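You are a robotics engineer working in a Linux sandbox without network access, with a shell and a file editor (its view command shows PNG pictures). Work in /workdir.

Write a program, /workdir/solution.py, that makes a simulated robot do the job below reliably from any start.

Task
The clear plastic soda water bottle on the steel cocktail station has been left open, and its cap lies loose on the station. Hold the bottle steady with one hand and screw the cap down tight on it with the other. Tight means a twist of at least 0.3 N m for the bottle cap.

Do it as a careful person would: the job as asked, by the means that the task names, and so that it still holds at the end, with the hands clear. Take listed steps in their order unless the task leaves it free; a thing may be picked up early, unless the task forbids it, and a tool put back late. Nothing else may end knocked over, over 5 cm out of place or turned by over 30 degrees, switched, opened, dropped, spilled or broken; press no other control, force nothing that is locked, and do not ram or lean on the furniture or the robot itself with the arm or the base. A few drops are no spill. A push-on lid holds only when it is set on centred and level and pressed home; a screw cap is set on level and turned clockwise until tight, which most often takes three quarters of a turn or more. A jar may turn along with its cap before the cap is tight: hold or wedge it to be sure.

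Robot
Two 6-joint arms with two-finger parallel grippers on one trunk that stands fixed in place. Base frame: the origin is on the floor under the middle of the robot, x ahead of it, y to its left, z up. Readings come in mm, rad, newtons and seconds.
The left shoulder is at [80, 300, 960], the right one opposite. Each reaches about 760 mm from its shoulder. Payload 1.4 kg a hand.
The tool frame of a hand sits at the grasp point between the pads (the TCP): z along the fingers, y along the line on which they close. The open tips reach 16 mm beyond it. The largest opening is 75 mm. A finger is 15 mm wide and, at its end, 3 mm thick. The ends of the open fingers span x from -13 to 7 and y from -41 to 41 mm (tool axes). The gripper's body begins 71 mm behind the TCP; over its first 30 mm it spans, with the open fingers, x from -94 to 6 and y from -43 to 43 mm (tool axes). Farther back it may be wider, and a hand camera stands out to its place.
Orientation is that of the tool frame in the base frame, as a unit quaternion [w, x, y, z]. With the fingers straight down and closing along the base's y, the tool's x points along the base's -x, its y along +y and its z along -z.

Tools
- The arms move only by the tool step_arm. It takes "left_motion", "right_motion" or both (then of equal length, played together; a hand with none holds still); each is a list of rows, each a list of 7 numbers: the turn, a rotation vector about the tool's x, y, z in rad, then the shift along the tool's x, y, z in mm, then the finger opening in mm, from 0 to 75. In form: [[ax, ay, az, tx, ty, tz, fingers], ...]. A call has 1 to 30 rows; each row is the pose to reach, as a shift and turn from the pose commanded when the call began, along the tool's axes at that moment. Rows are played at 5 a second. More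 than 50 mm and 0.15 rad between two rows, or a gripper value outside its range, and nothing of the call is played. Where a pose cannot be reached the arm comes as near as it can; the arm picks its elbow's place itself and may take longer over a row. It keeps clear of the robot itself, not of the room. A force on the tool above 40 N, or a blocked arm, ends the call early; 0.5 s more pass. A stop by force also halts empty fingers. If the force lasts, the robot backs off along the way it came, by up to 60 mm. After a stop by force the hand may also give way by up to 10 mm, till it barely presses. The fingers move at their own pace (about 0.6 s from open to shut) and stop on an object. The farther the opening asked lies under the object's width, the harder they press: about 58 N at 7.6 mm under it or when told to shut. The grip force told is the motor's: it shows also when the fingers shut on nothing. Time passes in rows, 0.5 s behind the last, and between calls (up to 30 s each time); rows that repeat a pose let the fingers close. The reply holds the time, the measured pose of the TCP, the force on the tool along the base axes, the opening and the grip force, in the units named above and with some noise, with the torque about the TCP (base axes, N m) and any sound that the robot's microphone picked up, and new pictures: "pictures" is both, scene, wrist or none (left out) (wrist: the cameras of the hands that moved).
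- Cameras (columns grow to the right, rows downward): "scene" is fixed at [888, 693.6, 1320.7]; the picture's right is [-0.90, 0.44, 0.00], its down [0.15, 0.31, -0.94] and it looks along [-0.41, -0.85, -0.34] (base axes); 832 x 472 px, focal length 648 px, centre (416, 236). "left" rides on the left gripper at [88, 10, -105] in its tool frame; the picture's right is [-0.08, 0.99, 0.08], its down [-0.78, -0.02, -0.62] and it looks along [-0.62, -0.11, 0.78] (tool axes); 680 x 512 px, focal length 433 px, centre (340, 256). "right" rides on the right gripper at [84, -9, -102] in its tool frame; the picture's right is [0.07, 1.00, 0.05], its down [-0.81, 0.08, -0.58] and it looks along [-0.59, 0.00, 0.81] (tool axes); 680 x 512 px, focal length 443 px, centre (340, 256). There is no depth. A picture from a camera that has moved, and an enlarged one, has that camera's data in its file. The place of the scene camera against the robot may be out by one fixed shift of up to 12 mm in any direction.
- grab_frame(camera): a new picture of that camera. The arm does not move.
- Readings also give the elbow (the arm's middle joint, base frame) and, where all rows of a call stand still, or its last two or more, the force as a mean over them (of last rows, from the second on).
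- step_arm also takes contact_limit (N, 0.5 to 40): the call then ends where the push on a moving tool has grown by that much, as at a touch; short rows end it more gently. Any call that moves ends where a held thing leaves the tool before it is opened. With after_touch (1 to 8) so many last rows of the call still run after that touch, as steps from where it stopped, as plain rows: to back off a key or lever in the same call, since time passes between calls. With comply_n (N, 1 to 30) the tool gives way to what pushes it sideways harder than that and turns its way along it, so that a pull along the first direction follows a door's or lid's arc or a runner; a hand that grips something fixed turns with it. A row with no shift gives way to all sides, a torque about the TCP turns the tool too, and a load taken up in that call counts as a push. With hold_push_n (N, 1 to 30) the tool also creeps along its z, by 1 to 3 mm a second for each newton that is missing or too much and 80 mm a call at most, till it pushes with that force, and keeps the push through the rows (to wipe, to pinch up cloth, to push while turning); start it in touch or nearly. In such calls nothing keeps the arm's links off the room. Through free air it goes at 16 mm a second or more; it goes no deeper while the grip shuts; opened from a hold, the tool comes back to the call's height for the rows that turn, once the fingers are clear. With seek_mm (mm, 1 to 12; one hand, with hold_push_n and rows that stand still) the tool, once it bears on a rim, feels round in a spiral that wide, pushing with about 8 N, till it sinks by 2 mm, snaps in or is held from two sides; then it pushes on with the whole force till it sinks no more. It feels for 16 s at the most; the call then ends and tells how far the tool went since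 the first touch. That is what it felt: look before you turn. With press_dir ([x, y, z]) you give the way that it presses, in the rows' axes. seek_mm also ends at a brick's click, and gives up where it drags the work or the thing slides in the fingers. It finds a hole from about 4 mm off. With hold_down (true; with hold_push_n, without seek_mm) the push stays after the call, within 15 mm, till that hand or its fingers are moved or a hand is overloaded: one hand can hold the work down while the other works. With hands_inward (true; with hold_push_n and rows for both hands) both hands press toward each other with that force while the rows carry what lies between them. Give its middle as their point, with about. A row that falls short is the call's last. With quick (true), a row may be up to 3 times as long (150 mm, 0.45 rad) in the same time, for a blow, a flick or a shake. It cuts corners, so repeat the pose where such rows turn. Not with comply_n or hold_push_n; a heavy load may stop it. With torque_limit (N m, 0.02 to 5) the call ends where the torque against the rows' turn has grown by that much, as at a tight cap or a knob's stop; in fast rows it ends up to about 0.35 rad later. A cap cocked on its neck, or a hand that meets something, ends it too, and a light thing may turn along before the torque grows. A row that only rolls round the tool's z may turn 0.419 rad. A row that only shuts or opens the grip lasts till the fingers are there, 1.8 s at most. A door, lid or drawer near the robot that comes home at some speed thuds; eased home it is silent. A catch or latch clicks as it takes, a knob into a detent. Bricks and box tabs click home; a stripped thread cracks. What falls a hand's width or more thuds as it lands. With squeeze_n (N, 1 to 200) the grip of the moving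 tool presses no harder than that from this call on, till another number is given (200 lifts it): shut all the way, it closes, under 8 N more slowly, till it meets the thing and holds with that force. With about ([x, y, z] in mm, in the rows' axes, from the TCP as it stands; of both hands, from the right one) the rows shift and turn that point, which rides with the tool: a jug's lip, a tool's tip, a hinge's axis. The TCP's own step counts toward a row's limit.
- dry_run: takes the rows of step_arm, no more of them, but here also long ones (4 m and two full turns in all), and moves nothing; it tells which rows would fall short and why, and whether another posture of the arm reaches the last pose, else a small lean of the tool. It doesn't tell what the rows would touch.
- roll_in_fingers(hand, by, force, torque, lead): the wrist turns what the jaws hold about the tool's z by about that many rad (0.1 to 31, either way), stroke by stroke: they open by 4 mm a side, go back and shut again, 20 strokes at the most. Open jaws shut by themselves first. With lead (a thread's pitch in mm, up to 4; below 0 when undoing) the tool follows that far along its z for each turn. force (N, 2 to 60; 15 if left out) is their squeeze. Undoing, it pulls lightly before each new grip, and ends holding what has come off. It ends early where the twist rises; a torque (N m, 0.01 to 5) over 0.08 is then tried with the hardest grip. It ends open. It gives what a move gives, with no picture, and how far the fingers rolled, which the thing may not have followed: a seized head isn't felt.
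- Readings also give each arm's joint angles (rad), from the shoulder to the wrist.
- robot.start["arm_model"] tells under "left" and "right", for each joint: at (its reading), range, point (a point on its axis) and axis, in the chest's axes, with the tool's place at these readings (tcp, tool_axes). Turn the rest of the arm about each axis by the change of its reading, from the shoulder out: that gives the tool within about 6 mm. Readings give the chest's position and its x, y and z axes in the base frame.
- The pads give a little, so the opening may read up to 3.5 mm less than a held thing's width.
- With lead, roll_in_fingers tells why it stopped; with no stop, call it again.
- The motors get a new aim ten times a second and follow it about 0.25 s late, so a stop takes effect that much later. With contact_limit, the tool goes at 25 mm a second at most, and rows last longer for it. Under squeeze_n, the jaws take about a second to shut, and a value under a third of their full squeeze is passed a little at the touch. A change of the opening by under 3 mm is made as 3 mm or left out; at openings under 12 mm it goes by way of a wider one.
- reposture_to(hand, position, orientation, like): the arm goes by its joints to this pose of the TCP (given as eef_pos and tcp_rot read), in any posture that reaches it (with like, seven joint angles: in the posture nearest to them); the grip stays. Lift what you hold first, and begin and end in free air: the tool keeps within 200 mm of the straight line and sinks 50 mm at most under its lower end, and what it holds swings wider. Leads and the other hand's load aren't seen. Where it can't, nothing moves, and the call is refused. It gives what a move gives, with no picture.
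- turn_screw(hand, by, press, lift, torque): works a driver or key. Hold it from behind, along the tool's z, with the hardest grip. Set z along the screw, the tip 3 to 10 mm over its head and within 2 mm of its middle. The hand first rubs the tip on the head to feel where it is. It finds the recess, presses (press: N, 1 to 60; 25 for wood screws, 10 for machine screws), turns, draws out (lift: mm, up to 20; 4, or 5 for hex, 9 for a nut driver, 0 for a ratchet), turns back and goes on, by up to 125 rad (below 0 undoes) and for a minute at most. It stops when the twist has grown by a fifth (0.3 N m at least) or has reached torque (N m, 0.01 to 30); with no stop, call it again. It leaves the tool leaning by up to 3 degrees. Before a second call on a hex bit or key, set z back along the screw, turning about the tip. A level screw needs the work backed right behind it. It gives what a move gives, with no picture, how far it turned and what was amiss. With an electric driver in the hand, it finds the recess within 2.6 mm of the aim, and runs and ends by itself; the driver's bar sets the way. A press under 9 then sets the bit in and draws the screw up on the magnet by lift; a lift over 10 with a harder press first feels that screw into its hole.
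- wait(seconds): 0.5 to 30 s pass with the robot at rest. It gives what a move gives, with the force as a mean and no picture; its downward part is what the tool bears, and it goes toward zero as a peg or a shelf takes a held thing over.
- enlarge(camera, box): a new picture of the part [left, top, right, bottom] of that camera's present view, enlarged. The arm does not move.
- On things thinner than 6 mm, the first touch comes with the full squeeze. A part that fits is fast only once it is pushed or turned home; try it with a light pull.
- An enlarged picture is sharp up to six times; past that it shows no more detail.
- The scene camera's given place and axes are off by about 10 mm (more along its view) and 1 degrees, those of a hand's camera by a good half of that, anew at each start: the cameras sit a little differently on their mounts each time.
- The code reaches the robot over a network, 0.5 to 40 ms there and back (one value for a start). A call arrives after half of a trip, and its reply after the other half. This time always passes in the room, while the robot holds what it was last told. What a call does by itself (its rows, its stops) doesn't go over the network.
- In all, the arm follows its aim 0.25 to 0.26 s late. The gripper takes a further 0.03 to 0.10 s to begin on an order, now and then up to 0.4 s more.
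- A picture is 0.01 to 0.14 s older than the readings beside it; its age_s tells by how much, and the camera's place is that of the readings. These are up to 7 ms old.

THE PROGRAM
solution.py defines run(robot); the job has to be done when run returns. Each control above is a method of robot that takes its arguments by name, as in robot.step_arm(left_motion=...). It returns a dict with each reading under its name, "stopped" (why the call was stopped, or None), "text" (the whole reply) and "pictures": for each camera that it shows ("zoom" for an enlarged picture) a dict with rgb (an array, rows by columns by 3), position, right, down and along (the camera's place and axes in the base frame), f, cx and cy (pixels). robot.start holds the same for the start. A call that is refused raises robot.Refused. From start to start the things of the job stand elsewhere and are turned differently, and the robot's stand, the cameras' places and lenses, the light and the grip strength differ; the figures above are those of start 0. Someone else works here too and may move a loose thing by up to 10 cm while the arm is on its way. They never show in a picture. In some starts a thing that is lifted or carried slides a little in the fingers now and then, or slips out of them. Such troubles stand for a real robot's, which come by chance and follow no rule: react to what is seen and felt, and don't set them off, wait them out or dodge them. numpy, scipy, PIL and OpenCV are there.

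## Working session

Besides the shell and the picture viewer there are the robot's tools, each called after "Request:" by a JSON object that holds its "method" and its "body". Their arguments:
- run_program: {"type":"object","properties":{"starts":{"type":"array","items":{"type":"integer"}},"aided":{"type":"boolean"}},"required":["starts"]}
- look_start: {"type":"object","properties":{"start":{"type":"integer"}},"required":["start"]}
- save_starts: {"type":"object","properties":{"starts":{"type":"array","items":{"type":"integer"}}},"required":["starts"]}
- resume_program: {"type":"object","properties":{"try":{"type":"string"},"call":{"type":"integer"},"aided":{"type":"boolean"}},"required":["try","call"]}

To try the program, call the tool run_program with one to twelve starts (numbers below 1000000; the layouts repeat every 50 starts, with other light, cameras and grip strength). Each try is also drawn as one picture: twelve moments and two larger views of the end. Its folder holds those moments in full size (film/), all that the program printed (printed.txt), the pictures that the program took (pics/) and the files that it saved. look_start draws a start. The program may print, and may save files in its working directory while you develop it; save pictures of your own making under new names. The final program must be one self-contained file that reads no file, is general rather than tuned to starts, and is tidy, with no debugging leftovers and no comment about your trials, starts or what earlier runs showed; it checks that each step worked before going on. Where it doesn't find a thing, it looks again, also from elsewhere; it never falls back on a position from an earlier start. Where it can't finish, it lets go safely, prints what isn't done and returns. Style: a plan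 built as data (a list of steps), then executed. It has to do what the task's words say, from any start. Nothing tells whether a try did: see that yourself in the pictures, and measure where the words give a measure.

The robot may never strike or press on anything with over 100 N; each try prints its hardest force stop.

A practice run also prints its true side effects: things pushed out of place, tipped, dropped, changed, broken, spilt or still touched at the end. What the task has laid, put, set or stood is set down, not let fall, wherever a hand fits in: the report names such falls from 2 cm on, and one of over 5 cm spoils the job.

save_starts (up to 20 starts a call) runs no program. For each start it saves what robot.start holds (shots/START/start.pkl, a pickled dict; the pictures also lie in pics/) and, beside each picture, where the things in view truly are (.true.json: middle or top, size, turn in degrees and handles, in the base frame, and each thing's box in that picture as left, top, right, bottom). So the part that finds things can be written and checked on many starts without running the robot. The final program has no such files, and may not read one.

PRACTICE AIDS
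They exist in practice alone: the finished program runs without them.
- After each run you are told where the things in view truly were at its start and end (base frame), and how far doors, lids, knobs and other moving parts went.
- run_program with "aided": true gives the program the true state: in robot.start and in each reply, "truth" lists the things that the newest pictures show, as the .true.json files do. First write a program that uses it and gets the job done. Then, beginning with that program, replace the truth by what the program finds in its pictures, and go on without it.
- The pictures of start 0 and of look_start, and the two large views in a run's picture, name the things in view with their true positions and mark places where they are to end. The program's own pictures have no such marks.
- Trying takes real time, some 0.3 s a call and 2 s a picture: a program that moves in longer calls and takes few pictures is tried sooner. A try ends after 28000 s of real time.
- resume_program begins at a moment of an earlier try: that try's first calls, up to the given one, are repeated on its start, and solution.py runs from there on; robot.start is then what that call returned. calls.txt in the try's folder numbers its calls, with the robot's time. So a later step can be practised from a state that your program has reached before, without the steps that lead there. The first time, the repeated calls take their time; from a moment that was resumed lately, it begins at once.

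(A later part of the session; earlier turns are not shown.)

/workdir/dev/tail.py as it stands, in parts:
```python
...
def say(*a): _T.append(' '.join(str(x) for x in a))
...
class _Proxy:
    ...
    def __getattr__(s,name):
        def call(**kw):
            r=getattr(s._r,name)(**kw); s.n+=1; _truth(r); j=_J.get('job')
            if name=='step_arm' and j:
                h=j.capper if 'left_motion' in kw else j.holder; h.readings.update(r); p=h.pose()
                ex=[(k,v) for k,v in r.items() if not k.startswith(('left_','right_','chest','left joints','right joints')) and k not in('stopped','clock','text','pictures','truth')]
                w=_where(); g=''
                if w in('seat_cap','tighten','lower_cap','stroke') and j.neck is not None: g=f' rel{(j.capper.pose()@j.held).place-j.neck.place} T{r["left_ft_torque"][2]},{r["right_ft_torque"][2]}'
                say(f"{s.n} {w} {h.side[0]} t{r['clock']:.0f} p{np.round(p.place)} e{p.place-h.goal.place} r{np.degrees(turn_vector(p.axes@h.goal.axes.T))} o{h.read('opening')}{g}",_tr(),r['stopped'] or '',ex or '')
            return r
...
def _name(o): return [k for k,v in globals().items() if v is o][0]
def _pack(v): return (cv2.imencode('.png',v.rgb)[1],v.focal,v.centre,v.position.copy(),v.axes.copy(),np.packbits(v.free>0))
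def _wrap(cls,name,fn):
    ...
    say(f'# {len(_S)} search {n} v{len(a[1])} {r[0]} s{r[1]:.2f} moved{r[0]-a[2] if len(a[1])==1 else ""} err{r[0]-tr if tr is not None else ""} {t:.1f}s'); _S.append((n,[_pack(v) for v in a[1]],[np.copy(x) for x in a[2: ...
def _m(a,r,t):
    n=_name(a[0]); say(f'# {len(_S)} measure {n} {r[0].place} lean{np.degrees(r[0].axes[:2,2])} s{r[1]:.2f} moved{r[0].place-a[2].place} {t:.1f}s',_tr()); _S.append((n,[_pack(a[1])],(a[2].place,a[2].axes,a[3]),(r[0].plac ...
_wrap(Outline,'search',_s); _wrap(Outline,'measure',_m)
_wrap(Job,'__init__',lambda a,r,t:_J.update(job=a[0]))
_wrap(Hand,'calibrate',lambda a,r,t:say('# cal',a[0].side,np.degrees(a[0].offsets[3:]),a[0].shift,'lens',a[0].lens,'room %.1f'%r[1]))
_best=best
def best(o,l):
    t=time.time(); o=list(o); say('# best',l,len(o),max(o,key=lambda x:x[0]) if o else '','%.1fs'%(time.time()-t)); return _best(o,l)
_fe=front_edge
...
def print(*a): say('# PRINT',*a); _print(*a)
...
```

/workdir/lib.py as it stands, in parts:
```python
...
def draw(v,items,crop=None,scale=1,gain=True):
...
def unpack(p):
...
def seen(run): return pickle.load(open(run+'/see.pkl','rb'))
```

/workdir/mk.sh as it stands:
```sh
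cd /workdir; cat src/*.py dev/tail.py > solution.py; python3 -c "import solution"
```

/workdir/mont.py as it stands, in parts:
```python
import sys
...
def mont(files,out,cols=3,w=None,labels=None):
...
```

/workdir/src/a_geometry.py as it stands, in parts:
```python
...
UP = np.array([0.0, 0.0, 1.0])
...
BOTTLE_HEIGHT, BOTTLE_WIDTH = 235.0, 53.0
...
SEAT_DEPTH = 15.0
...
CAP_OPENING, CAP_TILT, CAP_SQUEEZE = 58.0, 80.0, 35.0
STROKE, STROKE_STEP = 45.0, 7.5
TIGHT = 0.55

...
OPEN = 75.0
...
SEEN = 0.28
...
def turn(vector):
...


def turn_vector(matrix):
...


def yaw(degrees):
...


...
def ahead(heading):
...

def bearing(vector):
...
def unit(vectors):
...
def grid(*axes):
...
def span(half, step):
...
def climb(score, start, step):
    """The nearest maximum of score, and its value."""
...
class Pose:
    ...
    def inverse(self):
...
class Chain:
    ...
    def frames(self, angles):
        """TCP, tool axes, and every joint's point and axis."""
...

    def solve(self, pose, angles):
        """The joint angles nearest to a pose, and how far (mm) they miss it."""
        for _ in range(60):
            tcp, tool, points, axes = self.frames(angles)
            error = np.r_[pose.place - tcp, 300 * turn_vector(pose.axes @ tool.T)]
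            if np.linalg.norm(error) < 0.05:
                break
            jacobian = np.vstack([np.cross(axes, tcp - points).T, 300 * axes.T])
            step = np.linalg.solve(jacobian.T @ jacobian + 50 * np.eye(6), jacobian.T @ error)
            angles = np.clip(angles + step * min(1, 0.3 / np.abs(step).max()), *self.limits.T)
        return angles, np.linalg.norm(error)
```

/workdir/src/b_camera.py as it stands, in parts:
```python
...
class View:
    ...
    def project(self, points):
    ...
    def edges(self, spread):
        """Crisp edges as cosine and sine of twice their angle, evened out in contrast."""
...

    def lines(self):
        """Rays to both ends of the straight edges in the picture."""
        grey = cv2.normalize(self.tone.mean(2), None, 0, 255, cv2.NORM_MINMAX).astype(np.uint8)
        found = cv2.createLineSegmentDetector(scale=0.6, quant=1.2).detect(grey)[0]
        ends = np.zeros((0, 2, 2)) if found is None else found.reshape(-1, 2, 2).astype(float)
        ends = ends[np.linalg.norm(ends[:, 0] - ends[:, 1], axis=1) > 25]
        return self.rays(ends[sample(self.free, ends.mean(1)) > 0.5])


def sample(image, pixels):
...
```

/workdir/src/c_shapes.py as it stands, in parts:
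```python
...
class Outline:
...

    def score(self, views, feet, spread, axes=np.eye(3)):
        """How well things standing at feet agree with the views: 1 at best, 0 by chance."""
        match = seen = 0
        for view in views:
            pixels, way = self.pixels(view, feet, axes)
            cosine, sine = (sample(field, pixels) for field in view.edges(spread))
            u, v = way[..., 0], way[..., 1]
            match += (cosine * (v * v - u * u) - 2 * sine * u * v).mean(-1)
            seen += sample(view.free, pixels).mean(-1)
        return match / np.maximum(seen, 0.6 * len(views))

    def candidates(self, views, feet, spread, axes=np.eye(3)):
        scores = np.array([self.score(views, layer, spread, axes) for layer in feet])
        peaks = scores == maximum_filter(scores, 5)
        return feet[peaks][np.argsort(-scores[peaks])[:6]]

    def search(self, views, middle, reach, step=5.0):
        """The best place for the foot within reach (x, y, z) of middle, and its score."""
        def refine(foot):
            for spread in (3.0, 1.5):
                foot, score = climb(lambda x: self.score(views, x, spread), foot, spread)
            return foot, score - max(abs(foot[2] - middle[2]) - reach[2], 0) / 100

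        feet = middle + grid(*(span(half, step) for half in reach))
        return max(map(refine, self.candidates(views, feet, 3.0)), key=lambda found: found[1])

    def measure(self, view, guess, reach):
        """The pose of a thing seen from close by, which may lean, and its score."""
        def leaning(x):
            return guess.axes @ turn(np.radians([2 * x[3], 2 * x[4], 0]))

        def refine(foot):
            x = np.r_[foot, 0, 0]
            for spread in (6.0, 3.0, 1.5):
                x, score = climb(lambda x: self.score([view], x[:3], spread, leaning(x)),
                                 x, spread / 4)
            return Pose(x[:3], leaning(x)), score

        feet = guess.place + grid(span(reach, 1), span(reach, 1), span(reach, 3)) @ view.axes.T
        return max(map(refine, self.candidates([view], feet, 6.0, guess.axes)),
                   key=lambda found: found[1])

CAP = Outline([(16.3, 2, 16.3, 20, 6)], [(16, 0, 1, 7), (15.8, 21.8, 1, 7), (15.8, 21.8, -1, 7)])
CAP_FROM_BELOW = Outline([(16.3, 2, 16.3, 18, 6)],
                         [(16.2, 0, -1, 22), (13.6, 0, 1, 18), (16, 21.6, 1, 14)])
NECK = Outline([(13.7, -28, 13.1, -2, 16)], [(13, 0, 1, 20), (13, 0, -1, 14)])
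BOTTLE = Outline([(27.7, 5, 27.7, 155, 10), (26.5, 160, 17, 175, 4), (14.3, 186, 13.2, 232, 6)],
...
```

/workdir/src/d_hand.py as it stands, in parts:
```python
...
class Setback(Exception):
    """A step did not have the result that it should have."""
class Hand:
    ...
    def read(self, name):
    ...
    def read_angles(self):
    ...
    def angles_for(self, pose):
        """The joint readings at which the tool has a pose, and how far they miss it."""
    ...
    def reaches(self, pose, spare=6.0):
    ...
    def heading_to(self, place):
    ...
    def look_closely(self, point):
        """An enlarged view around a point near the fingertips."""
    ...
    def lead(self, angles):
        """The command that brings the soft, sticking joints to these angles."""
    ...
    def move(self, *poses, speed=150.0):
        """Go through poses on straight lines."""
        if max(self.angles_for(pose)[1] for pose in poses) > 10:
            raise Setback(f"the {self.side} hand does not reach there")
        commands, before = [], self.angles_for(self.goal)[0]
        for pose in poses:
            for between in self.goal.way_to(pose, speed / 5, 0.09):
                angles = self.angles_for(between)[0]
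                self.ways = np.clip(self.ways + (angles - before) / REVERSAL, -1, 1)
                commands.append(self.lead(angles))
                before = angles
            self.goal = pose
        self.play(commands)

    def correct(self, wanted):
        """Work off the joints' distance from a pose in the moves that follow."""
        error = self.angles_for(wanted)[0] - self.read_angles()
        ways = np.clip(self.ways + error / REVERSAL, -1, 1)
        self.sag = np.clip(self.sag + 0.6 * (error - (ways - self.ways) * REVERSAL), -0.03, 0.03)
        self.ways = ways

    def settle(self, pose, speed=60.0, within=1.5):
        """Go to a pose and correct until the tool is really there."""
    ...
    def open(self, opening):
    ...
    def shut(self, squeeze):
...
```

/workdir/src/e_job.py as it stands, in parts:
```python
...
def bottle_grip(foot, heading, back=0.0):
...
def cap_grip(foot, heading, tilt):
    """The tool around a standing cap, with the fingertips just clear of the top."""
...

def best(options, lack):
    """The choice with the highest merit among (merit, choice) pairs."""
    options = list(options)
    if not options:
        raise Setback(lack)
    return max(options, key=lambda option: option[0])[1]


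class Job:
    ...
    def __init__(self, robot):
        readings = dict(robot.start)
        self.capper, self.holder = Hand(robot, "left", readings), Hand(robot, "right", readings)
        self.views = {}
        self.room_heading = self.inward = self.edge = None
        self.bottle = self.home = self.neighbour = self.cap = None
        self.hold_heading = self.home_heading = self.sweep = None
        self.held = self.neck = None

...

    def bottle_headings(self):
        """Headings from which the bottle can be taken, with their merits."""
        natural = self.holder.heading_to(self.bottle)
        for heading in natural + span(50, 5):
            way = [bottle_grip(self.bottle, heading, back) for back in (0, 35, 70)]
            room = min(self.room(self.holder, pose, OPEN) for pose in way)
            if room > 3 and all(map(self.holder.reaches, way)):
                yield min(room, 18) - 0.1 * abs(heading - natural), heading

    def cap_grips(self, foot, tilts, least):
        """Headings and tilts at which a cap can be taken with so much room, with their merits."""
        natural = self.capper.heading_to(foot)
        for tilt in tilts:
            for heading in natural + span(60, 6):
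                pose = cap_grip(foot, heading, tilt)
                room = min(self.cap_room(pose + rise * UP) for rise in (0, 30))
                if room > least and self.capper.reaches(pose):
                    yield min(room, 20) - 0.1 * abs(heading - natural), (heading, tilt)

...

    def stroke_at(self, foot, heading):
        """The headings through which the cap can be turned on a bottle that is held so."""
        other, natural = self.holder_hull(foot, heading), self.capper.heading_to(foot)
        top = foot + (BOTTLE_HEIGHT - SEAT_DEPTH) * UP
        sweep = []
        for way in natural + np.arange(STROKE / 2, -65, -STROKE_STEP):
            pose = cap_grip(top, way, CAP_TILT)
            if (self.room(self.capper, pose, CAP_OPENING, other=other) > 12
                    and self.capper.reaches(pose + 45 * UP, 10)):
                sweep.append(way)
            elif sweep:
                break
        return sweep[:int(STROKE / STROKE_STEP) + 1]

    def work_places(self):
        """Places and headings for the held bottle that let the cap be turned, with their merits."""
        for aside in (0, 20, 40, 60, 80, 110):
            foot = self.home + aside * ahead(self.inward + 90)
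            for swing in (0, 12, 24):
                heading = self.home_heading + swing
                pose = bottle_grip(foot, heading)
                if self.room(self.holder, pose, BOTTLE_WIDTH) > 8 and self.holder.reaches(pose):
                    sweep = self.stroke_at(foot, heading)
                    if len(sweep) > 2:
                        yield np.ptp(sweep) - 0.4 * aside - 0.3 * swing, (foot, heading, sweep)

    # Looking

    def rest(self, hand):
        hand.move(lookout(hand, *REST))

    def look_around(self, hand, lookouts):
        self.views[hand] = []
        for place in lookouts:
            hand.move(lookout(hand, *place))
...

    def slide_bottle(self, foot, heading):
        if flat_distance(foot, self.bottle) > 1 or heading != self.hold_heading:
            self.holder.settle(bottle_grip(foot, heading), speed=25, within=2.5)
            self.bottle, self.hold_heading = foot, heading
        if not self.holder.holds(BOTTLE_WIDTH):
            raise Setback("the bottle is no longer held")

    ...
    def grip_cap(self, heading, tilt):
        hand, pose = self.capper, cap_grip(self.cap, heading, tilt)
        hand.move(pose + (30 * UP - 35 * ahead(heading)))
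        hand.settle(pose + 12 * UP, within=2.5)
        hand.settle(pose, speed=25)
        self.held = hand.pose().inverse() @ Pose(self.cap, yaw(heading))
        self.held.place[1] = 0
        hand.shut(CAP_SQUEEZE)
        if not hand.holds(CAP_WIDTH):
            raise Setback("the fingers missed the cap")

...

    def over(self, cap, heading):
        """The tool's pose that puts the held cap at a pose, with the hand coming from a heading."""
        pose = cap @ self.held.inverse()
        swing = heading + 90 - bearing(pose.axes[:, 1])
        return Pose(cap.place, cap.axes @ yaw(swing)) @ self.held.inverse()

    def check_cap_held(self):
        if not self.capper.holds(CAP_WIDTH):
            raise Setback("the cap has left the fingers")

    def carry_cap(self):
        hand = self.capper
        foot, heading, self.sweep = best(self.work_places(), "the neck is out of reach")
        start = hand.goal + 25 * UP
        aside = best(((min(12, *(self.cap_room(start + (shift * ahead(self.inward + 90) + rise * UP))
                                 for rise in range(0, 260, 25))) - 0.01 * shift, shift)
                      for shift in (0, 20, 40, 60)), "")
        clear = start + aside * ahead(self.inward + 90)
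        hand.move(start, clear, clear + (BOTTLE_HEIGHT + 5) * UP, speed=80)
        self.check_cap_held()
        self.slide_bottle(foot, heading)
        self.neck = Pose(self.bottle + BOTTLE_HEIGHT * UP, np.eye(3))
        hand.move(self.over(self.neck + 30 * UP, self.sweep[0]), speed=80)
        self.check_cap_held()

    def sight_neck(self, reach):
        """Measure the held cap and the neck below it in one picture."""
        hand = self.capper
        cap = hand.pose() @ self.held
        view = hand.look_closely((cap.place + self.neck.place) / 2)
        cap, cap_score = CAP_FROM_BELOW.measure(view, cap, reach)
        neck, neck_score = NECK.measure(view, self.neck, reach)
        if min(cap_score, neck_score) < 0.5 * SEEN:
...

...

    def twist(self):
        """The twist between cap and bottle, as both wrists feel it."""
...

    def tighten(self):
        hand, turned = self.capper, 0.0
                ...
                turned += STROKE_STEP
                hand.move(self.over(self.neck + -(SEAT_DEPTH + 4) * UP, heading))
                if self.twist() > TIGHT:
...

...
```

```bash
cd /workdir
python3 - <<'E'
s=open('/workdir/src/c_shapes.py').read()
a=s.index("    def score("); b=s.index("CAP = Outline")
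s=s[:a]+'''    def score(self, views, feet, spread, axes=np.eye(3)):
        """How well things standing at feet agree with the views: 1 at best, 0 by chance."""
        match = seen = 0
        for view in views:
            pixels, way = self.pixels(view, feet, axes)
            match += view.edge_along(pixels, way, spread).mean(-1)
            seen += sample(view.free, pixels).mean(-1)
        return match / np.maximum(seen, 0.6 * len(views))

    def fine_score(self, view, feet, axes):
        return self.score([view], feet, 1.5, axes)

    def search(self, views, middle, reach, step=5.0):
        """The best place for the foot within reach (x, y, z) of middle, and its score."""
        def refine(foot):
            for spread in (3.0, 1.5):
                foot, score = climb(lambda x: self.score(views, x, spread), foot, spread)
            return foot, score - max(abs(foot[2] - middle[2]) - reach[2], 0) / 100

        feet = middle + grid(*(span(half, step) for half in reach))
        scores = np.array([self.score(views, layer, 3.0) for layer in feet])
        peaks = scores == maximum_filter(scores, 5)
        likeliest = feet[peaks][np.argsort(-scores[peaks])[:6]]
        return max(map(refine, likeliest), key=lambda found: found[1])

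    def measure(self, view, guess, aside, deep):
        """The pose of a thing in an enlarged view, and its score. It may lean a little."""
        def scan(score, middle, *spans):
            feet = middle + grid(*spans) @ sight
            return feet.reshape(-1, 3)[np.argmax([score(layer) for layer in feet])]

        def leaning(lean):
            return turn(np.radians([*lean, 0])) @ guess.axes

        def polish(lean):
            foot = scan(lambda feet: self.fine_score(view, feet, leaning(lean)), rough,
                        span(2.4, 0.2), span(1.4, 0.2), span(deep, 1))
            x, score = climb(lambda x: self.fine_score(view, foot + x[:3] * stretch @ sight,
                                                       leaning(3 * x[3:])), np.r_[0, 0, 0, lean / 3], 0.2)
            return Pose(foot + x[:3] * stretch @ sight, leaning(3 * x[3:])), score

        stretch = np.array([1, 1, 5 if deep else 0])
        sight = np.vstack([view.axes.T[:2], unit(guess.place - view.position)])
        rough = scan(lambda feet: self.score([view], feet, 6.0, guess.axes), guess.place,
                     span(aside, 0.7), span(aside, 0.7), span(deep, 4))
        sight[2] = unit(rough - view.position)
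        rough -= ((rough - guess.place) @ sight[2]) * sight[2]
        return max((polish(roll * unit(sight[2, :2])) for roll in (0, -1.5, 1.5)),
                   key=lambda found: found[1])


class ClearOutline(Outline):
    """Clear plastic is full of bright streaks, so of its upright edges only the outermost count."""

    def fine_score(self, view, feet, axes):
        pixels, way = self.pixels(view, feet, axes)
        score = view.edge_along(pixels, way, 1.5).mean(-1)
        for side in (1, -1):
            wall, along = (array[..., self.side == side, :][..., ::2, :] for array in (pixels, way))
            outward = side * along[..., ::-1] * [1, -1]
            beyond = [view.edge_along(wall + away * outward, along, 1.5).mean(-1)
                      for away in range(5, 24, 3)]
            score -= np.mean(self.side == side) * np.maximum(np.max(beyond, 0) - 0.15, 0)
        return score


'''+s[b:]
s=s.replace("NECK = Outline","NECK = ClearOutline")
open('/workdir/src/c_shapes.py','w').write(s)
s=open('/workdir/src/b_camera.py').read()
s=s.replace('''    def lines(self):''','''    def edge_along(self, pixels, way, spread):
        """Near 1 where an edge runs this way through the pixels, near -1 where one runs across."""
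        cosine, sine = (sample(field, pixels) for field in self.edges(spread))
        u, v = way[..., 0], way[..., 1]
        return cosine * (v * v - u * u) - 2 * sine * u * v

    def lines(self):''')
open('/workdir/src/b_camera.py','w').write(s)
E
cat > t11.py <<'E'
from lib import *
ims=[]
for run,idx in(('011_start0',(9,11,13,15)),('011_start17',(11,13,15))):
    S=seen('runs/'+run)
    for i in idx:
        v=unpack(S[i][1][0]); cp,ca,cs=S[i-1][3]; tr=S[i][4]
        t=cp+np.array(tr['B']['centre'])+[0,0,117.5]-(np.array(tr['C']['centre'])-[0,0,11])
        t0=time.time(); P,s=NECK.measure(v,Pose(t+[3,2,1],np.eye(3)),12,12); t1=time.time()-t0
        C,s2=CAP_FROM_BELOW.measure(v,Pose(cp+[3,0,2],np.eye(3)),8,8)
        f=lambda x:ClearOutline([(x[0],-28,13.1,-2,16)],[(x[1],0,1,20),(x[2],0,-1,14)])
        x,s3=climb(lambda x:f(x[:3]).fine_score(v,P.place+x[3:6],turn([x[6]/30,0,0])@P.axes),[13.7,13,13,0,0,0,0],.2)
        print(run,i,'err',P.place-t,'lean',np.degrees(P.axes[:2,2]),'%.2f %.1fs'%(s,t1),'cap',C.place-cp,np.degrees(C.axes[:2,2]),'%.2f'%s2,np.round(x[:3]*10),'%.2f'%s3)
        c=v.project(P.place)
        ims.append(draw(v,[(NECK.pixels(v,P.place,P.axes)[0],(255,0,0))],[c[0]-140,c[1]-210,c[0]+140,c[1]+70],2))
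mont(ims,'pics/m.png',4,390)
E
python3 t11.py
```

```text
011_start0 9 err [-7.1  1.3 -3.3] lean [-0.9  1.5] 0.53 0.8s cap [0.1 0.2 0.1] [ 1.  -0.5] 0.68 [137. 132. 122.] 0.55
011_start0 11 err [-4.7  1.8 -2.4] lean [-0.4  1.5] 0.68 0.8s cap [ 0. -0.  0.] [ 0.7 -1.9] 0.55 [134. 132. 126.] 0.72
011_start0 13 err [-2.5  0.5 -1.2] lean [-0.2  1.2] 0.65 0.8s cap [ 0. -0.  0.] [2.5 1.5] 0.58 [131. 130. 118.] 0.78
011_start0 15 err [-1.1  0.7 -0.5] lean [1.3 1.8] 0.53 0.7s cap [ 0.7 -0.   0.4] [0.2 1.8] 0.56 [137. 130. 127.] 0.53
011_start17 11 err [ 1.2 -0.1  0.9] lean [-1.   0.5] 0.58 0.8s cap [ 0. -0.  0.] [ 0.2 -0.1] 0.74 [133. 128. 129.] 0.62
011_start17 13 err [-1.3  0.3 -0.6] lean [-0.6 -0.2] 0.57 0.9s cap [ 0.5 -0.5  0.4] [1.  0.3] 0.54 [137. 131. 125.] 0.58
011_start17 15 err [1.  0.  0.4] lean [-0.5  1. ] 0.50 0.8s cap [ 0. -0.  0.] [ 3.3 -2.7] 0.74 [131. 126. 138.] 0.55
```

View /workdir/pics/m.png

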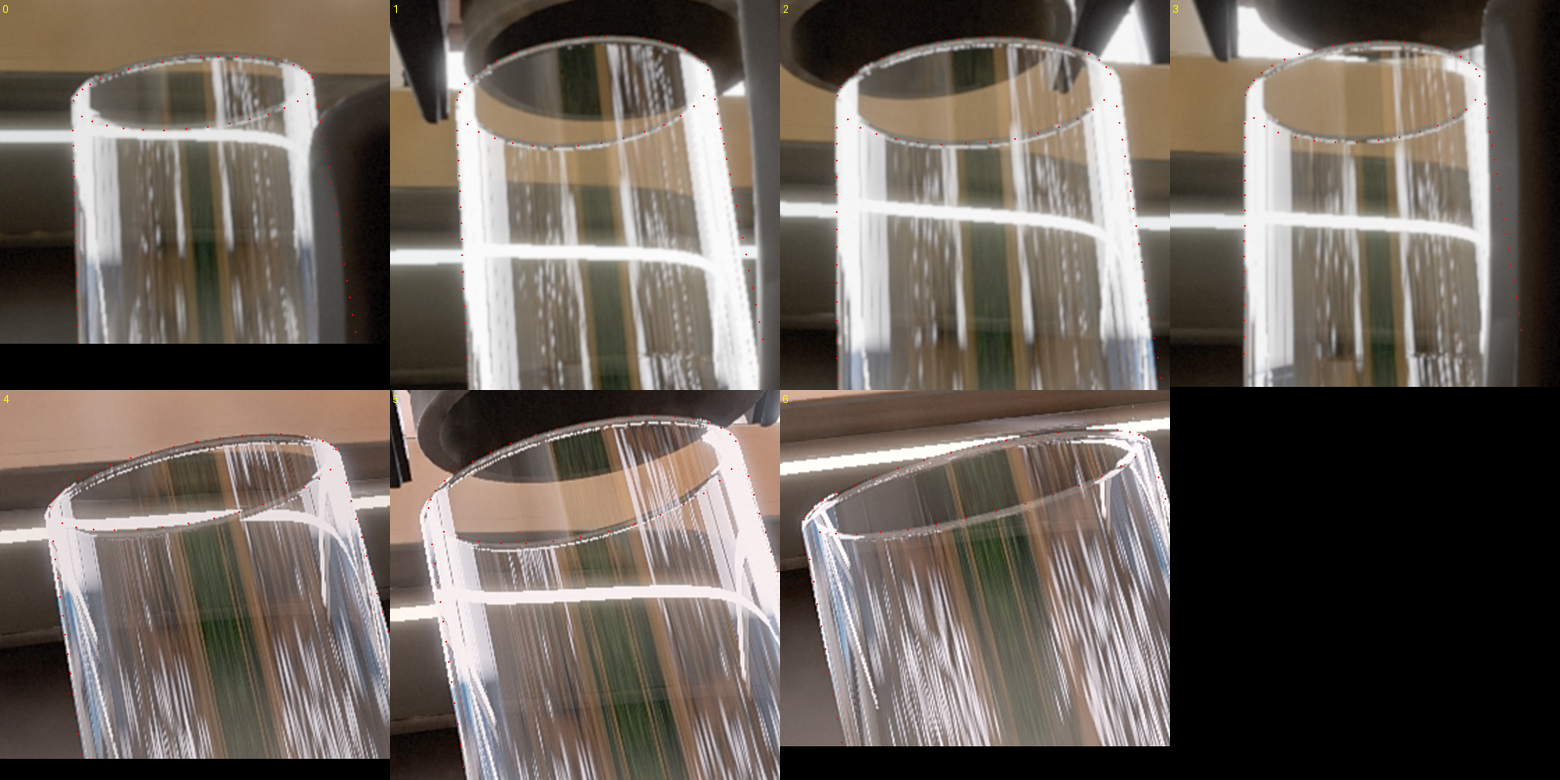

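```bash
cd /workdir && cat > ed.py <<'E'
def sub(f,a,b,n=1):
    p='/workdir/'+(f if '/' in f else 'src/'+[x for x in __import__('os').listdir('/workdir/src') if x.startswith(f)][0]); s=open(p).read()
    assert s.count(a)>=1,('missing',a[:60]); assert n==0 or s.count(a)==n,('count',s.count(a),a[:60])
    open(p,'w').write(s.replace(a,b))
def between(f,a,b,new):
    p='/workdir/'+(f if '/' in f else 'src/'+[x for x in __import__('os').listdir('/workdir/src') if x.startswith(f)][0]); s=open(p).read()
    i=s.index(a); j=s.index(b,i+1) if b else len(s)
    open(p,'w').write(s[:i]+new+s[j:])
E
python3 - <<'E'
from ed import *
sub('c',"[(13.7, -28, 13.1, -2, 16)], [(13, 0, 1, 20), (13, 0, -1, 14)]","[(13.6, -28, 13.2, -2, 16)], [(13.1, 0, 1, 20), (12.6, 0, -1, 14)]")
between('a',"    def solve(",None,'''    def toward(self, pose, angles, damping):
        """A step of the joints toward a pose, and how far (mm) the tool is from it."""
        tcp, tool, points, axes = self.frames(angles)
        error = np.r_[pose.place - tcp, 300 * turn_vector(pose.axes @ tool.T)]
        jacobian = np.vstack([np.cross(axes, tcp - points).T, 300 * axes.T])
        step = np.linalg.solve(jacobian.T @ jacobian + damping ** 2 * np.eye(6), jacobian.T @ error)
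        return step, np.linalg.norm(error)

    def solve(self, pose, angles):
        """The joint angles nearest to a pose, and how far (mm) they miss it."""
        for _ in range(40):
            step, miss = self.toward(pose, angles, 7)
            if miss < 0.05:
                break
            angles = np.clip(angles + step * min(1, 0.3 / np.abs(step).max()), *self.limits.T)
        return angles, miss
''')
sub('d','''        error = self.angles_for(wanted)[0] - self.read_angles()
''','''        angles = self.read_angles() + self.offsets
        wanted = wanted + (self.chain.pose(angles).place - self.pose().place)
        error = self.chain.toward(wanted, angles, 50)[0]
''')
sub('d',"-0.03, 0.03","-0.015, 0.015")
sub('d','''                commands.append(self.lead(angles))
''','''                self.sag *= np.exp(-np.abs(angles - before).max() / 0.3)
                commands.append(self.lead(angles))
''')
sub('a',"STROKE, STROKE_STEP = 45.0, 7.5\n","STROKE, STROKE_STEP, HANDS_APART = 45.0, 7.5, 58.0\n")
between('e',"    def bottle_headings(","    def cap_grips(",'''    def turning_headings(self, foot):
        """The headings, in clockwise order, from which the neck of a bottle can be reached."""
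        top, headings = foot + (BOTTLE_HEIGHT - SEAT_DEPTH) * UP, []
        for heading in self.capper.heading_to(foot) + np.arange(STROKE / 2, -70, -STROKE_STEP):
            pose = cap_grip(top, heading, CAP_TILT)
            if (self.room(self.capper, pose, CAP_OPENING) > 12
                    and self.capper.reaches(pose + 45 * UP, 12)):
                headings.append(heading)
        return headings

    def bottle_headings(self):
        """Headings from which the bottle can be taken, with their merits."""
        natural, turning = self.holder.heading_to(self.bottle), self.turning_headings(self.bottle)
        for heading in natural + span(50, 5):
            way = [bottle_grip(self.bottle, heading, back) for back in (0, 35, 70)]
            room = min(self.room(self.holder, pose, OPEN) for pose in way)
            if room > 3 and all(map(self.holder.reaches, way)):
                strokes = 40 / max(len(stroke(turning, heading)), 2)
                yield min(room, 18) - 0.1 * abs(heading - natural) - 0.6 * strokes, heading

''')
between('e',"    def stroke_at(","    # Looking",'''    def work_places(self):
        """Places and headings for the held bottle that let the cap be turned, with their merits."""
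        for aside in (0, 20, 40, 60, 80, 110):
            foot = self.home + aside * ahead(self.inward + 90)
            turning = self.turning_headings(foot)
            for swing in span(24, 12):
                heading = self.home_heading + swing
                pose, sweep = bottle_grip(foot, heading), stroke(turning, heading)
                if (len(sweep) > 2 and self.room(self.holder, pose, BOTTLE_WIDTH) > 10
                        and self.holder.reaches(pose)):
                    upset = 6 * bool(aside or swing) + 0.4 * aside + 0.3 * abs(swing)
                    yield -800 / np.ptp(sweep) - upset, (foot, heading, sweep)

''')
sub('e','''def best(options''','''def stroke(headings, hold_heading):
    """Those of the turning headings that make one stroke clear of the holding hand."""
    clear = [heading for heading in headings if heading < hold_heading - HANDS_APART]
    return clear[:int(STROKE / STROKE_STEP) + 1]


def best(options''')
between('e',"    def over(","    def check_cap_held",'''    def over(self, place, heading):
        """The tool's pose, from a heading, that has the held cap upright at a place."""
        swing = heading + 90 - bearing(self.held.axes[1])
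        return Pose(place, yaw(swing)) @ self.held.inverse()

    def held_cap(self):
        return self.capper.pose() @ self.held

''')
sub('e',"self.neck = Pose(self.bottle + BOTTLE_HEIGHT * UP, np.eye(3))","self.neck = self.bottle + BOTTLE_HEIGHT * UP")
between('e',"    def sight_neck(","    def twist(",'''    def measure(self, outline, view, guess, aside, deep):
        found, score = outline.measure(view, guess, aside, deep)
        if score < SEEN:
            raise Setback("cap and neck are not to be seen together")
        return found

    def cap_offset(self, resting=False):
        """Look how far the neck is from under the held cap.

        A cap that rests on the rim tells the neck's height, and with it its distance.
        """
        view, cap = self.capper.look_closely(self.neck), self.held_cap().place
        self.neck = self.measure(NECK, view, Pose(self.neck, np.eye(3)), 5, 0).place
        ray = self.neck - view.position
        neck = self.neck + resting * ray * np.clip(cap[2] - self.neck[2], -3, 3) / ray[2]
        return (neck - cap) * [1, 1, 0]

    def seat_cap(self):
        hand, heading = self.capper, self.sweep[0]
        for height, aside, deep in ((20, 14, 14), (12, 6, 6)):
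            hand.settle(self.over(self.neck + height * UP, heading), speed=30, within=2)
            view = hand.look_closely(self.neck + 0.4 * height * UP)
            cap = self.measure(CAP_FROM_BELOW, view, self.held_cap(), aside, deep)
            self.held = hand.pose().inverse() @ cap
            self.neck = self.measure(NECK, view, Pose(self.neck, np.eye(3)), aside, deep).place
        hand.settle(self.over(self.neck + 6 * UP, heading), speed=15, within=2)
        for _ in range(5):
            offset = self.cap_offset()
            if np.linalg.norm(offset) < 1.2:
                break
            hand.move(hand.goal + 0.7 * offset)
        hand.move(hand.goal + -17 * UP, speed=8)
        for _ in range(20):
            if self.held_cap().place[2] < self.neck[2] - 5:
                break
            hand.move(hand.goal + 0.7 * self.cap_offset(resting=True))
        else:
            raise Setback("the cap stays on the rim of the neck")
        hand.move(hand.goal + -SEAT_DEPTH * UP, speed=12)
        self.check_cap_held()
        self.seat = self.held_cap().place
        if self.seat[2] > self.neck[2] - SEAT_DEPTH + 5:
            raise Setback("the cap does not go down on the neck")

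''')
between('e',"                hand.move(self.over(self.neck + -(SEAT","            hand.shut(CAP_SQUEEZE)\n            self.check",'''                hand.move(self.over(self.seat - 4 * UP, heading))
                if self.twist() > TIGHT:
                    return
            hand.open(CAP_OPENING)
            hand.settle(self.over(self.seat, self.sweep[0]), within=2)
''')
sub('e',"self.held = self.neck = None","self.held = self.neck = self.seat = None")
sub('dev/tail.py',"j.neck.place}","j.neck}")
sub('dev/tail.py','''T{r["left_ft_torque"][2]},{r''','''T{r["left_ft_torque"][2]}/{r''')
between('dev/tail.py',"def _m(","_wrap(Outline",'''def _m(a,r,t):
    n=_name(a[0]); j=_J['job']; x=''
    if n=='NECK':
        x=f' rel{r[0].place-j.held_cap().place}'
        if 'C' in _TR: x+=f" true{np.subtract(_TR['B']['centre'],_TR['C']['centre'])+[0,0,128.5]} t{_TR['B']['tilt']:.0f}/{_TR['C']['tilt']:.0f}"
    say(f'# {len(_S)} {n[:5]} lean{np.degrees(r[0].axes[:2,2])} s{r[1]:.2f} moved{r[0].place-a[2].place}{x}'); _S.append((n,[_pack(a[1])],(a[2].place,a[2].axes,*a[3:]),(r[0].place,r[0].axes,r[1]),dict(_TR,cap=j.held_cap().place)))
''')
sub('dev/tail.py',"say('# best',l,","say('#b',l[-12:],")
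E
cat > rep.py <<'E'
import sys,glob,re,collections
# rep.py RUN [pattern] : compact report
pat=sys.argv[2] if len(sys.argv)>2 else 'PRINT|CRASH'
for f in sorted(glob.glob(f'/workdir/runs/{sys.argv[1]}/log.txt' if 'start' in sys.argv[1] else f'/workdir/runs/{sys.argv[1]}*/log.txt')):
    L=open(f).read().split('\n'); c=collections.Counter(l.split()[1] for l in L if l[:1].isdigit())
    tw=[re.search(r' T(\S+)',l).group(1) for l in L if ' tighten ' in l and ' T' in l]
    print('==',f.split('/')[-2],'seat',c['seat_cap'],'tighten',c['tighten'],'slide',c['slide_bottle'],'tw',*tw[-4:])
    for l in L:
        if re.search(pat,l): print(re.sub(r'\s+',' ',re.sub(r'\.(?=[ \]])|,|array|(?<=\.\d\d)\d+','',l)).replace('[ ','[').replace(' ]',']')[:int(sys.argv[3]) if len(sys.argv)>3 else 160])
E
sh mk.sh
```

```text
(no output)
```

Request:
{"method": "run_program", "body": {"starts": [0,17,34,66], "aided": true}}

```text
start 0: the program ran to its end; ended at 219 s after 148 calls; force stops 0; side effects: none; picture: runs/015_start0/film.png
truly, at the start (base frame, mm): soda water bottle middle [682.0, -74.0, 901.0], turned -1.0 degrees; still water bottle middle [653.0, -226.0, 875.0], turned -111.0 degrees; bottle cap middle [653.0, -226.0, 960.0], turned -111.0 degrees; lime juice bottle middle [672.0, -451.0, 871.0], turned -83.0 degrees; bottle cap middle [672.0, -451.0, 950.0], turned -83.0 degrees; bottle cap middle [659.0, 103.0, 794.0], turned 140.0 degrees; sugar syrup bottle middle [671.0, -572.0, 904.0], turned -46.0 degrees; bottle cap middle [671.0, -572.0, 1017.0], turned -46.0 degrees; whisky bottle middle [746.0, -566.0, 913.0], turned 89.0 degrees
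truly, at the end (base frame, mm): soda water bottle middle [679.0, -73.0, 901.0], turned -4.0 degrees; bottle cap middle [653.0, -226.0, 960.0], turned -111.0 degrees; still water bottle middle [653.0, -226.0, 875.0], turned -111.0 degrees; bottle cap middle [672.0, -451.0, 950.0], turned -83.0 degrees; bottle cap middle [679.0, -73.0, 1011.0], turned -174.0 degrees; lime juice bottle middle [672.0, -451.0, 871.0], turned -83.0 degrees

start 17: the program ran to its end; ended at 193 s after 129 calls; force stops 0; side effects: the hand isn't clear of soda station; picture: runs/015_start17/film.png
truly, at the start (base frame, mm): soda water bottle middle [495.0, -70.0, 902.0], turned -138.0 degrees; still water bottle middle [445.0, -253.0, 876.0], turned -61.0 degrees; bottle cap middle [445.0, -253.0, 961.0], turned -61.0 degrees; lime juice bottle middle [395.0, -496.0, 872.0], turned -91.0 degrees; bottle cap middle [395.0, -496.0, 951.0], turned -91.0 degrees; bar spoon middle [522.0, -422.0, 960.0], turned 168.0 degrees; rinse tin middle [519.0, -455.0, 872.0], turned 77.0 degrees; bottle cap middle [519.0, 63.0, 795.0], turned 136.0 degrees; sugar syrup bottle middle [379.0, -593.0, 905.0], turned -153.0 degrees; whisky bottle middle [455.0, -603.0, 914.0], turned 85.0 degrees; white rum bottle middle [506.0, -673.0, 942.0], turned 127.0 degrees
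truly, at the end (base frame, mm): soda water bottle middle [493.0, -71.0, 902.0], turned -134.0 degrees; bottle cap middle [493.0, -71.0, 1012.0], turned -159.0 degrees; still water bottle middle [445.0, -253.0, 876.0], turned -61.0 degrees; bottle cap middle [445.0, -253.0, 961.0], turned -61.0 degrees; bar spoon middle [522.0, -422.0, 960.0], turned 168.0 degrees; rinse tin middle [519.0, -455.0, 872.0], turned 77.0 degrees; lime juice bottle middle [395.0, -496.0, 872.0], turned -91.0 degrees; bottle cap middle [395.0, -496.0, 951.0], turned -91.0 degrees
n
    job.let_go()
    ~~~~~~~~~~^^
  File "solution.py", line 973, in let_go
    self.holder.move(bottle_grip(self.bottle, self.hold_heading, 120), speed=60)
    ~~~~~~~~~~~~~~~~^^^^^^^^^^^^^^^^^^^^^^^^^^^^^^^^^^^^^^^^^^^^^^^^^^^^^^^^^^^^
  File "solution.py", line 573, in move
    raise Setback(f"the {self.side} hand does not reach there")
<run_path>.Setback: the right hand does not reach there

start 34: the program ran to its end; ended at 151 s after 101 calls; force stops 0; side effects: none; picture: runs/015_start34/film.png
truly, at the start (base frame, mm): soda water bottle middle [637.0, -13.0, 888.0], turned -86.0 degrees; still water bottle middle [635.0, -268.0, 863.0], turned -107.0 degrees; bottle cap middle [635.0, -268.0, 947.0], turned -107.0 degrees; bottle cap middle [684.0, 43.0, 782.0], turned 116.0 degrees; bar spoon middle [781.0, -444.0, 946.0], turned 146.0 degrees; speed pourer middle [668.0, -613.0, 1058.0], turned 151.0 degrees
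truly, at the end (base frame, mm): soda water bottle middle [636.0, -12.0, 888.0], turned -85.0 degrees; bottle cap middle [635.0, -268.0, 947.0], turned -107.0 degrees; still water bottle middle [635.0, -268.0, 863.0], turned -107.0 degrees; bottle cap middle [607.0, -513.0, 938.0], turned -58.0 degrees; lime juice bottle middle [607.0, -513.0, 858.0], turned -58.0 degrees; bottle cap middle [594.0, -610.0, 1004.0], turned -122.0 degrees
Could not take the cap: there is no room to take the cap.
Could not take the cap: there is no room to take the cap.
Could not take the cap: there is no room to take the cap.
Could not take the cap: there is no room to take the cap.
Could not take the cap: there is no room to take the cap.
Could not take the cap: there is no room to take the cap.
Not done: take the cap, carry the cap to the neck, set the cap on the neck, screw the cap tight.

start 66: the program ran to its end; ended at 359 s after 236 calls; force stops 0; side effects: none; picture: runs/015_start66/film.png
truly, at the start (base frame, mm): soda water bottle middle [634.0, -109.0, 899.0], turned -161.0 degrees; still water bottle middle [597.0, -210.0, 873.0], turned -99.0 degrees; bottle cap middle [597.0, -210.0, 958.0], turned -99.0 degrees; lime juice bottle middle [606.0, -454.0, 868.0], turned -72.0 degrees; bottle cap middle [606.0, -454.0, 948.0], turned -72.0 degrees; bottle cap middle [598.0, 120.0, 792.0], turned 70.0 degrees; rinse tin middle [707.0, -419.0, 869.0], turned 68.0 degrees; sugar syrup bottle middle [626.0, -560.0, 902.0], turned -68.0 degrees; bottle cap middle [626.0, -560.0, 1015.0], turned -68.0 degrees; whisky bottle middle [690.0, -555.0, 911.0], turned 114.0 degrees
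truly, at the end (base frame, mm): soda water bottle middle [624.0, -106.0, 900.0], turned -169.0 degrees; bottle cap middle [597.0, -210.0, 958.0], turned -99.0 degrees; still water bottle middle [597.0, -210.0, 873.0], turned -99.0 degrees; bottle cap middle [621.0, -107.0, 1010.0], turned 78.0 degrees; bottle cap middle [606.0, -454.0, 948.0], turned -72.0 degrees; lime juice bottle middle [606.0, -454.0, 868.0], turned -72.0 degrees; bottle cap middle [626.0, -560.0, 1015.0], turned -68.0 degrees; bar spoon middle [715.0, -387.0, 957.0], turned 158.0 degrees; rinse tin middle [707.0, -419.0, 869.0], turned 68.0 degrees; sugar syrup bottle middle [626.0, -560.0, 902.0], turned -68.0 degrees
```

```bash
cd /workdir && python3 rep.py 015 'PRINT|CRASH|NECK'
```

```text
== 015_start0 seat 11 tighten 77 slide 6 tw -0.05/-0.09 -0.03/-0.01 0.52/-0.42 0.63/-0.56
# 9 NECK lean[-2 0.5] s0.70 moved[5.1 3.8 1.1] rel[8.7 3.2 -19.4] true[10 2 -18.5] t0/1
# 11 NECK lean[-0.8 0.4] s0.72 moved[2.2 3.2 0.1] rel[-0.8 4 -12.6] true[2 2 -10.5] t0/1
# 12 NECK lean[-1.1 0.5] s0.73 moved[-0.1 0 0.1] rel[0.2 -0.5 -4.5] true[4 -3 -2.5] t0/0
# 13 NECK lean[-0.9 0.5] s0.74 moved[0.6 -0.2 -1.1] rel[-1.2 0.4 -1.2] true[2 -2 0.5] t0/2
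# 14 NECK lean[-1.1 0.4] s0.70 moved[-0.2 -0.2 0.2] rel[-1.6 0.4 -1] true[1 -2 0.5] t0/2
# 15 NECK lean[-1.3 0.6] s0.54 moved[-0.1 -0.2 -0.1] rel[-1.7 0.5 3.2] true[1 -1 4.5] t0/2
# 16 NECK lean[2.6 -1.5] s0.34 moved[-1.9 0.6 3.2] rel[0.7 -0.2 8.2] true[2 -1 7.5] t0/1
== 015_start17 seat 10 tighten 57 slide 0 tw -0.1/-0.12 -0.02/0.06 0.51/-0.46 0.59/-0.57
# 11 NECK lean[-0.9 0.7] s0.59 moved[4.8 8.1 2.4] rel[7.5 6.1 -17.2] true[7 7 -17.5] t0/0
# 13 NECK lean[-1 0.7] s0.61 moved[-1.5 -1.6 0.2] rel[-2.1 -0.9 -11.1] true[-3 0 -11.5] t0/1
# 14 NECK lean[0.6 0.6] s0.64 moved[-0.1 -0.6 -0.9] rel[0.9 0.4 -7.3] true[0 1 -7.5] t0/1
# 15 NECK lean[0.3 0.5] s0.60 moved[0 0.2 0.2] rel[0.2 1.6 1.1] true[0 2 -0.5] t0/1
# 16 NECK lean[0.1 0.4] s0.58 moved[1.5 2 0.4] rel[0.3 1.4 0.5] true[0 2 -0.5] t0/2
# 17 NECK lean[-0.6 1.4] s0.52 moved[0.1 0.1 -0.1] rel[-0.3 -0.6 1.7] true[-1 0 0.5] t0/1
# CRASH Traceback (most recent call last):
== 015_start34 seat 0 tighten 0 slide 0 tw
# PRINT Could not take the cap: there is no room to take the cap.
# PRINT Could not take the cap: there is no room to take the cap.
# PRINT Could not take the cap: there is no room to take the cap.
# PRINT Could not take the cap: there is no room to take the cap.
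# PRINT Could not take the cap: there is no room to take the cap.
# PRINT Could not take the cap: there is no room to take the cap.
# PRINT Not done: take the cap carry the cap to the neck set the cap on the neck screw the cap tight.
== 015_start66 seat 10 tighten 168 slide 7 tw -0.04/-0.1 0.02/0.0 0.31/-0.22 0.72/-0.55
# 9 NECK lean[-1 1.2] s0.67 moved[3.9 -3.3 1.9] rel[6.7 -6.9 -16.6] true[6 -6 -17.5] t0/1
# 11 NECK lean[-0.8 0.9] s0.62 moved[-1.7 0.9 1.8] rel[-4 3.5 -10.4] true[-3 2 -9.5] t0/1
# 12 NECK lean[-1.1 1.1] s0.67 moved[2.2 1.4 -0.8] rel[2 0.6 -5.4] true[3 -1 -3.5] t0/1
# 13 NECK lean[-0.8 1.1] s0.66 moved[0 -0.1 -0.3] rel[1.4 1 -6.7] true[2 -1 -5.5] t0/1
# 14 NECK lean[-0.8 1] s0.66 moved[0.1 0.1 0.1] rel[1.2 0.9 -5] true[2 -1 -3.5] t0/1
# 15 NECK lean[-0.9 1] s0.67 moved[0.1 0.1 -0] rel[0.7 -0.1 -5.2] true[2 -2 -3.5] t0/1
```

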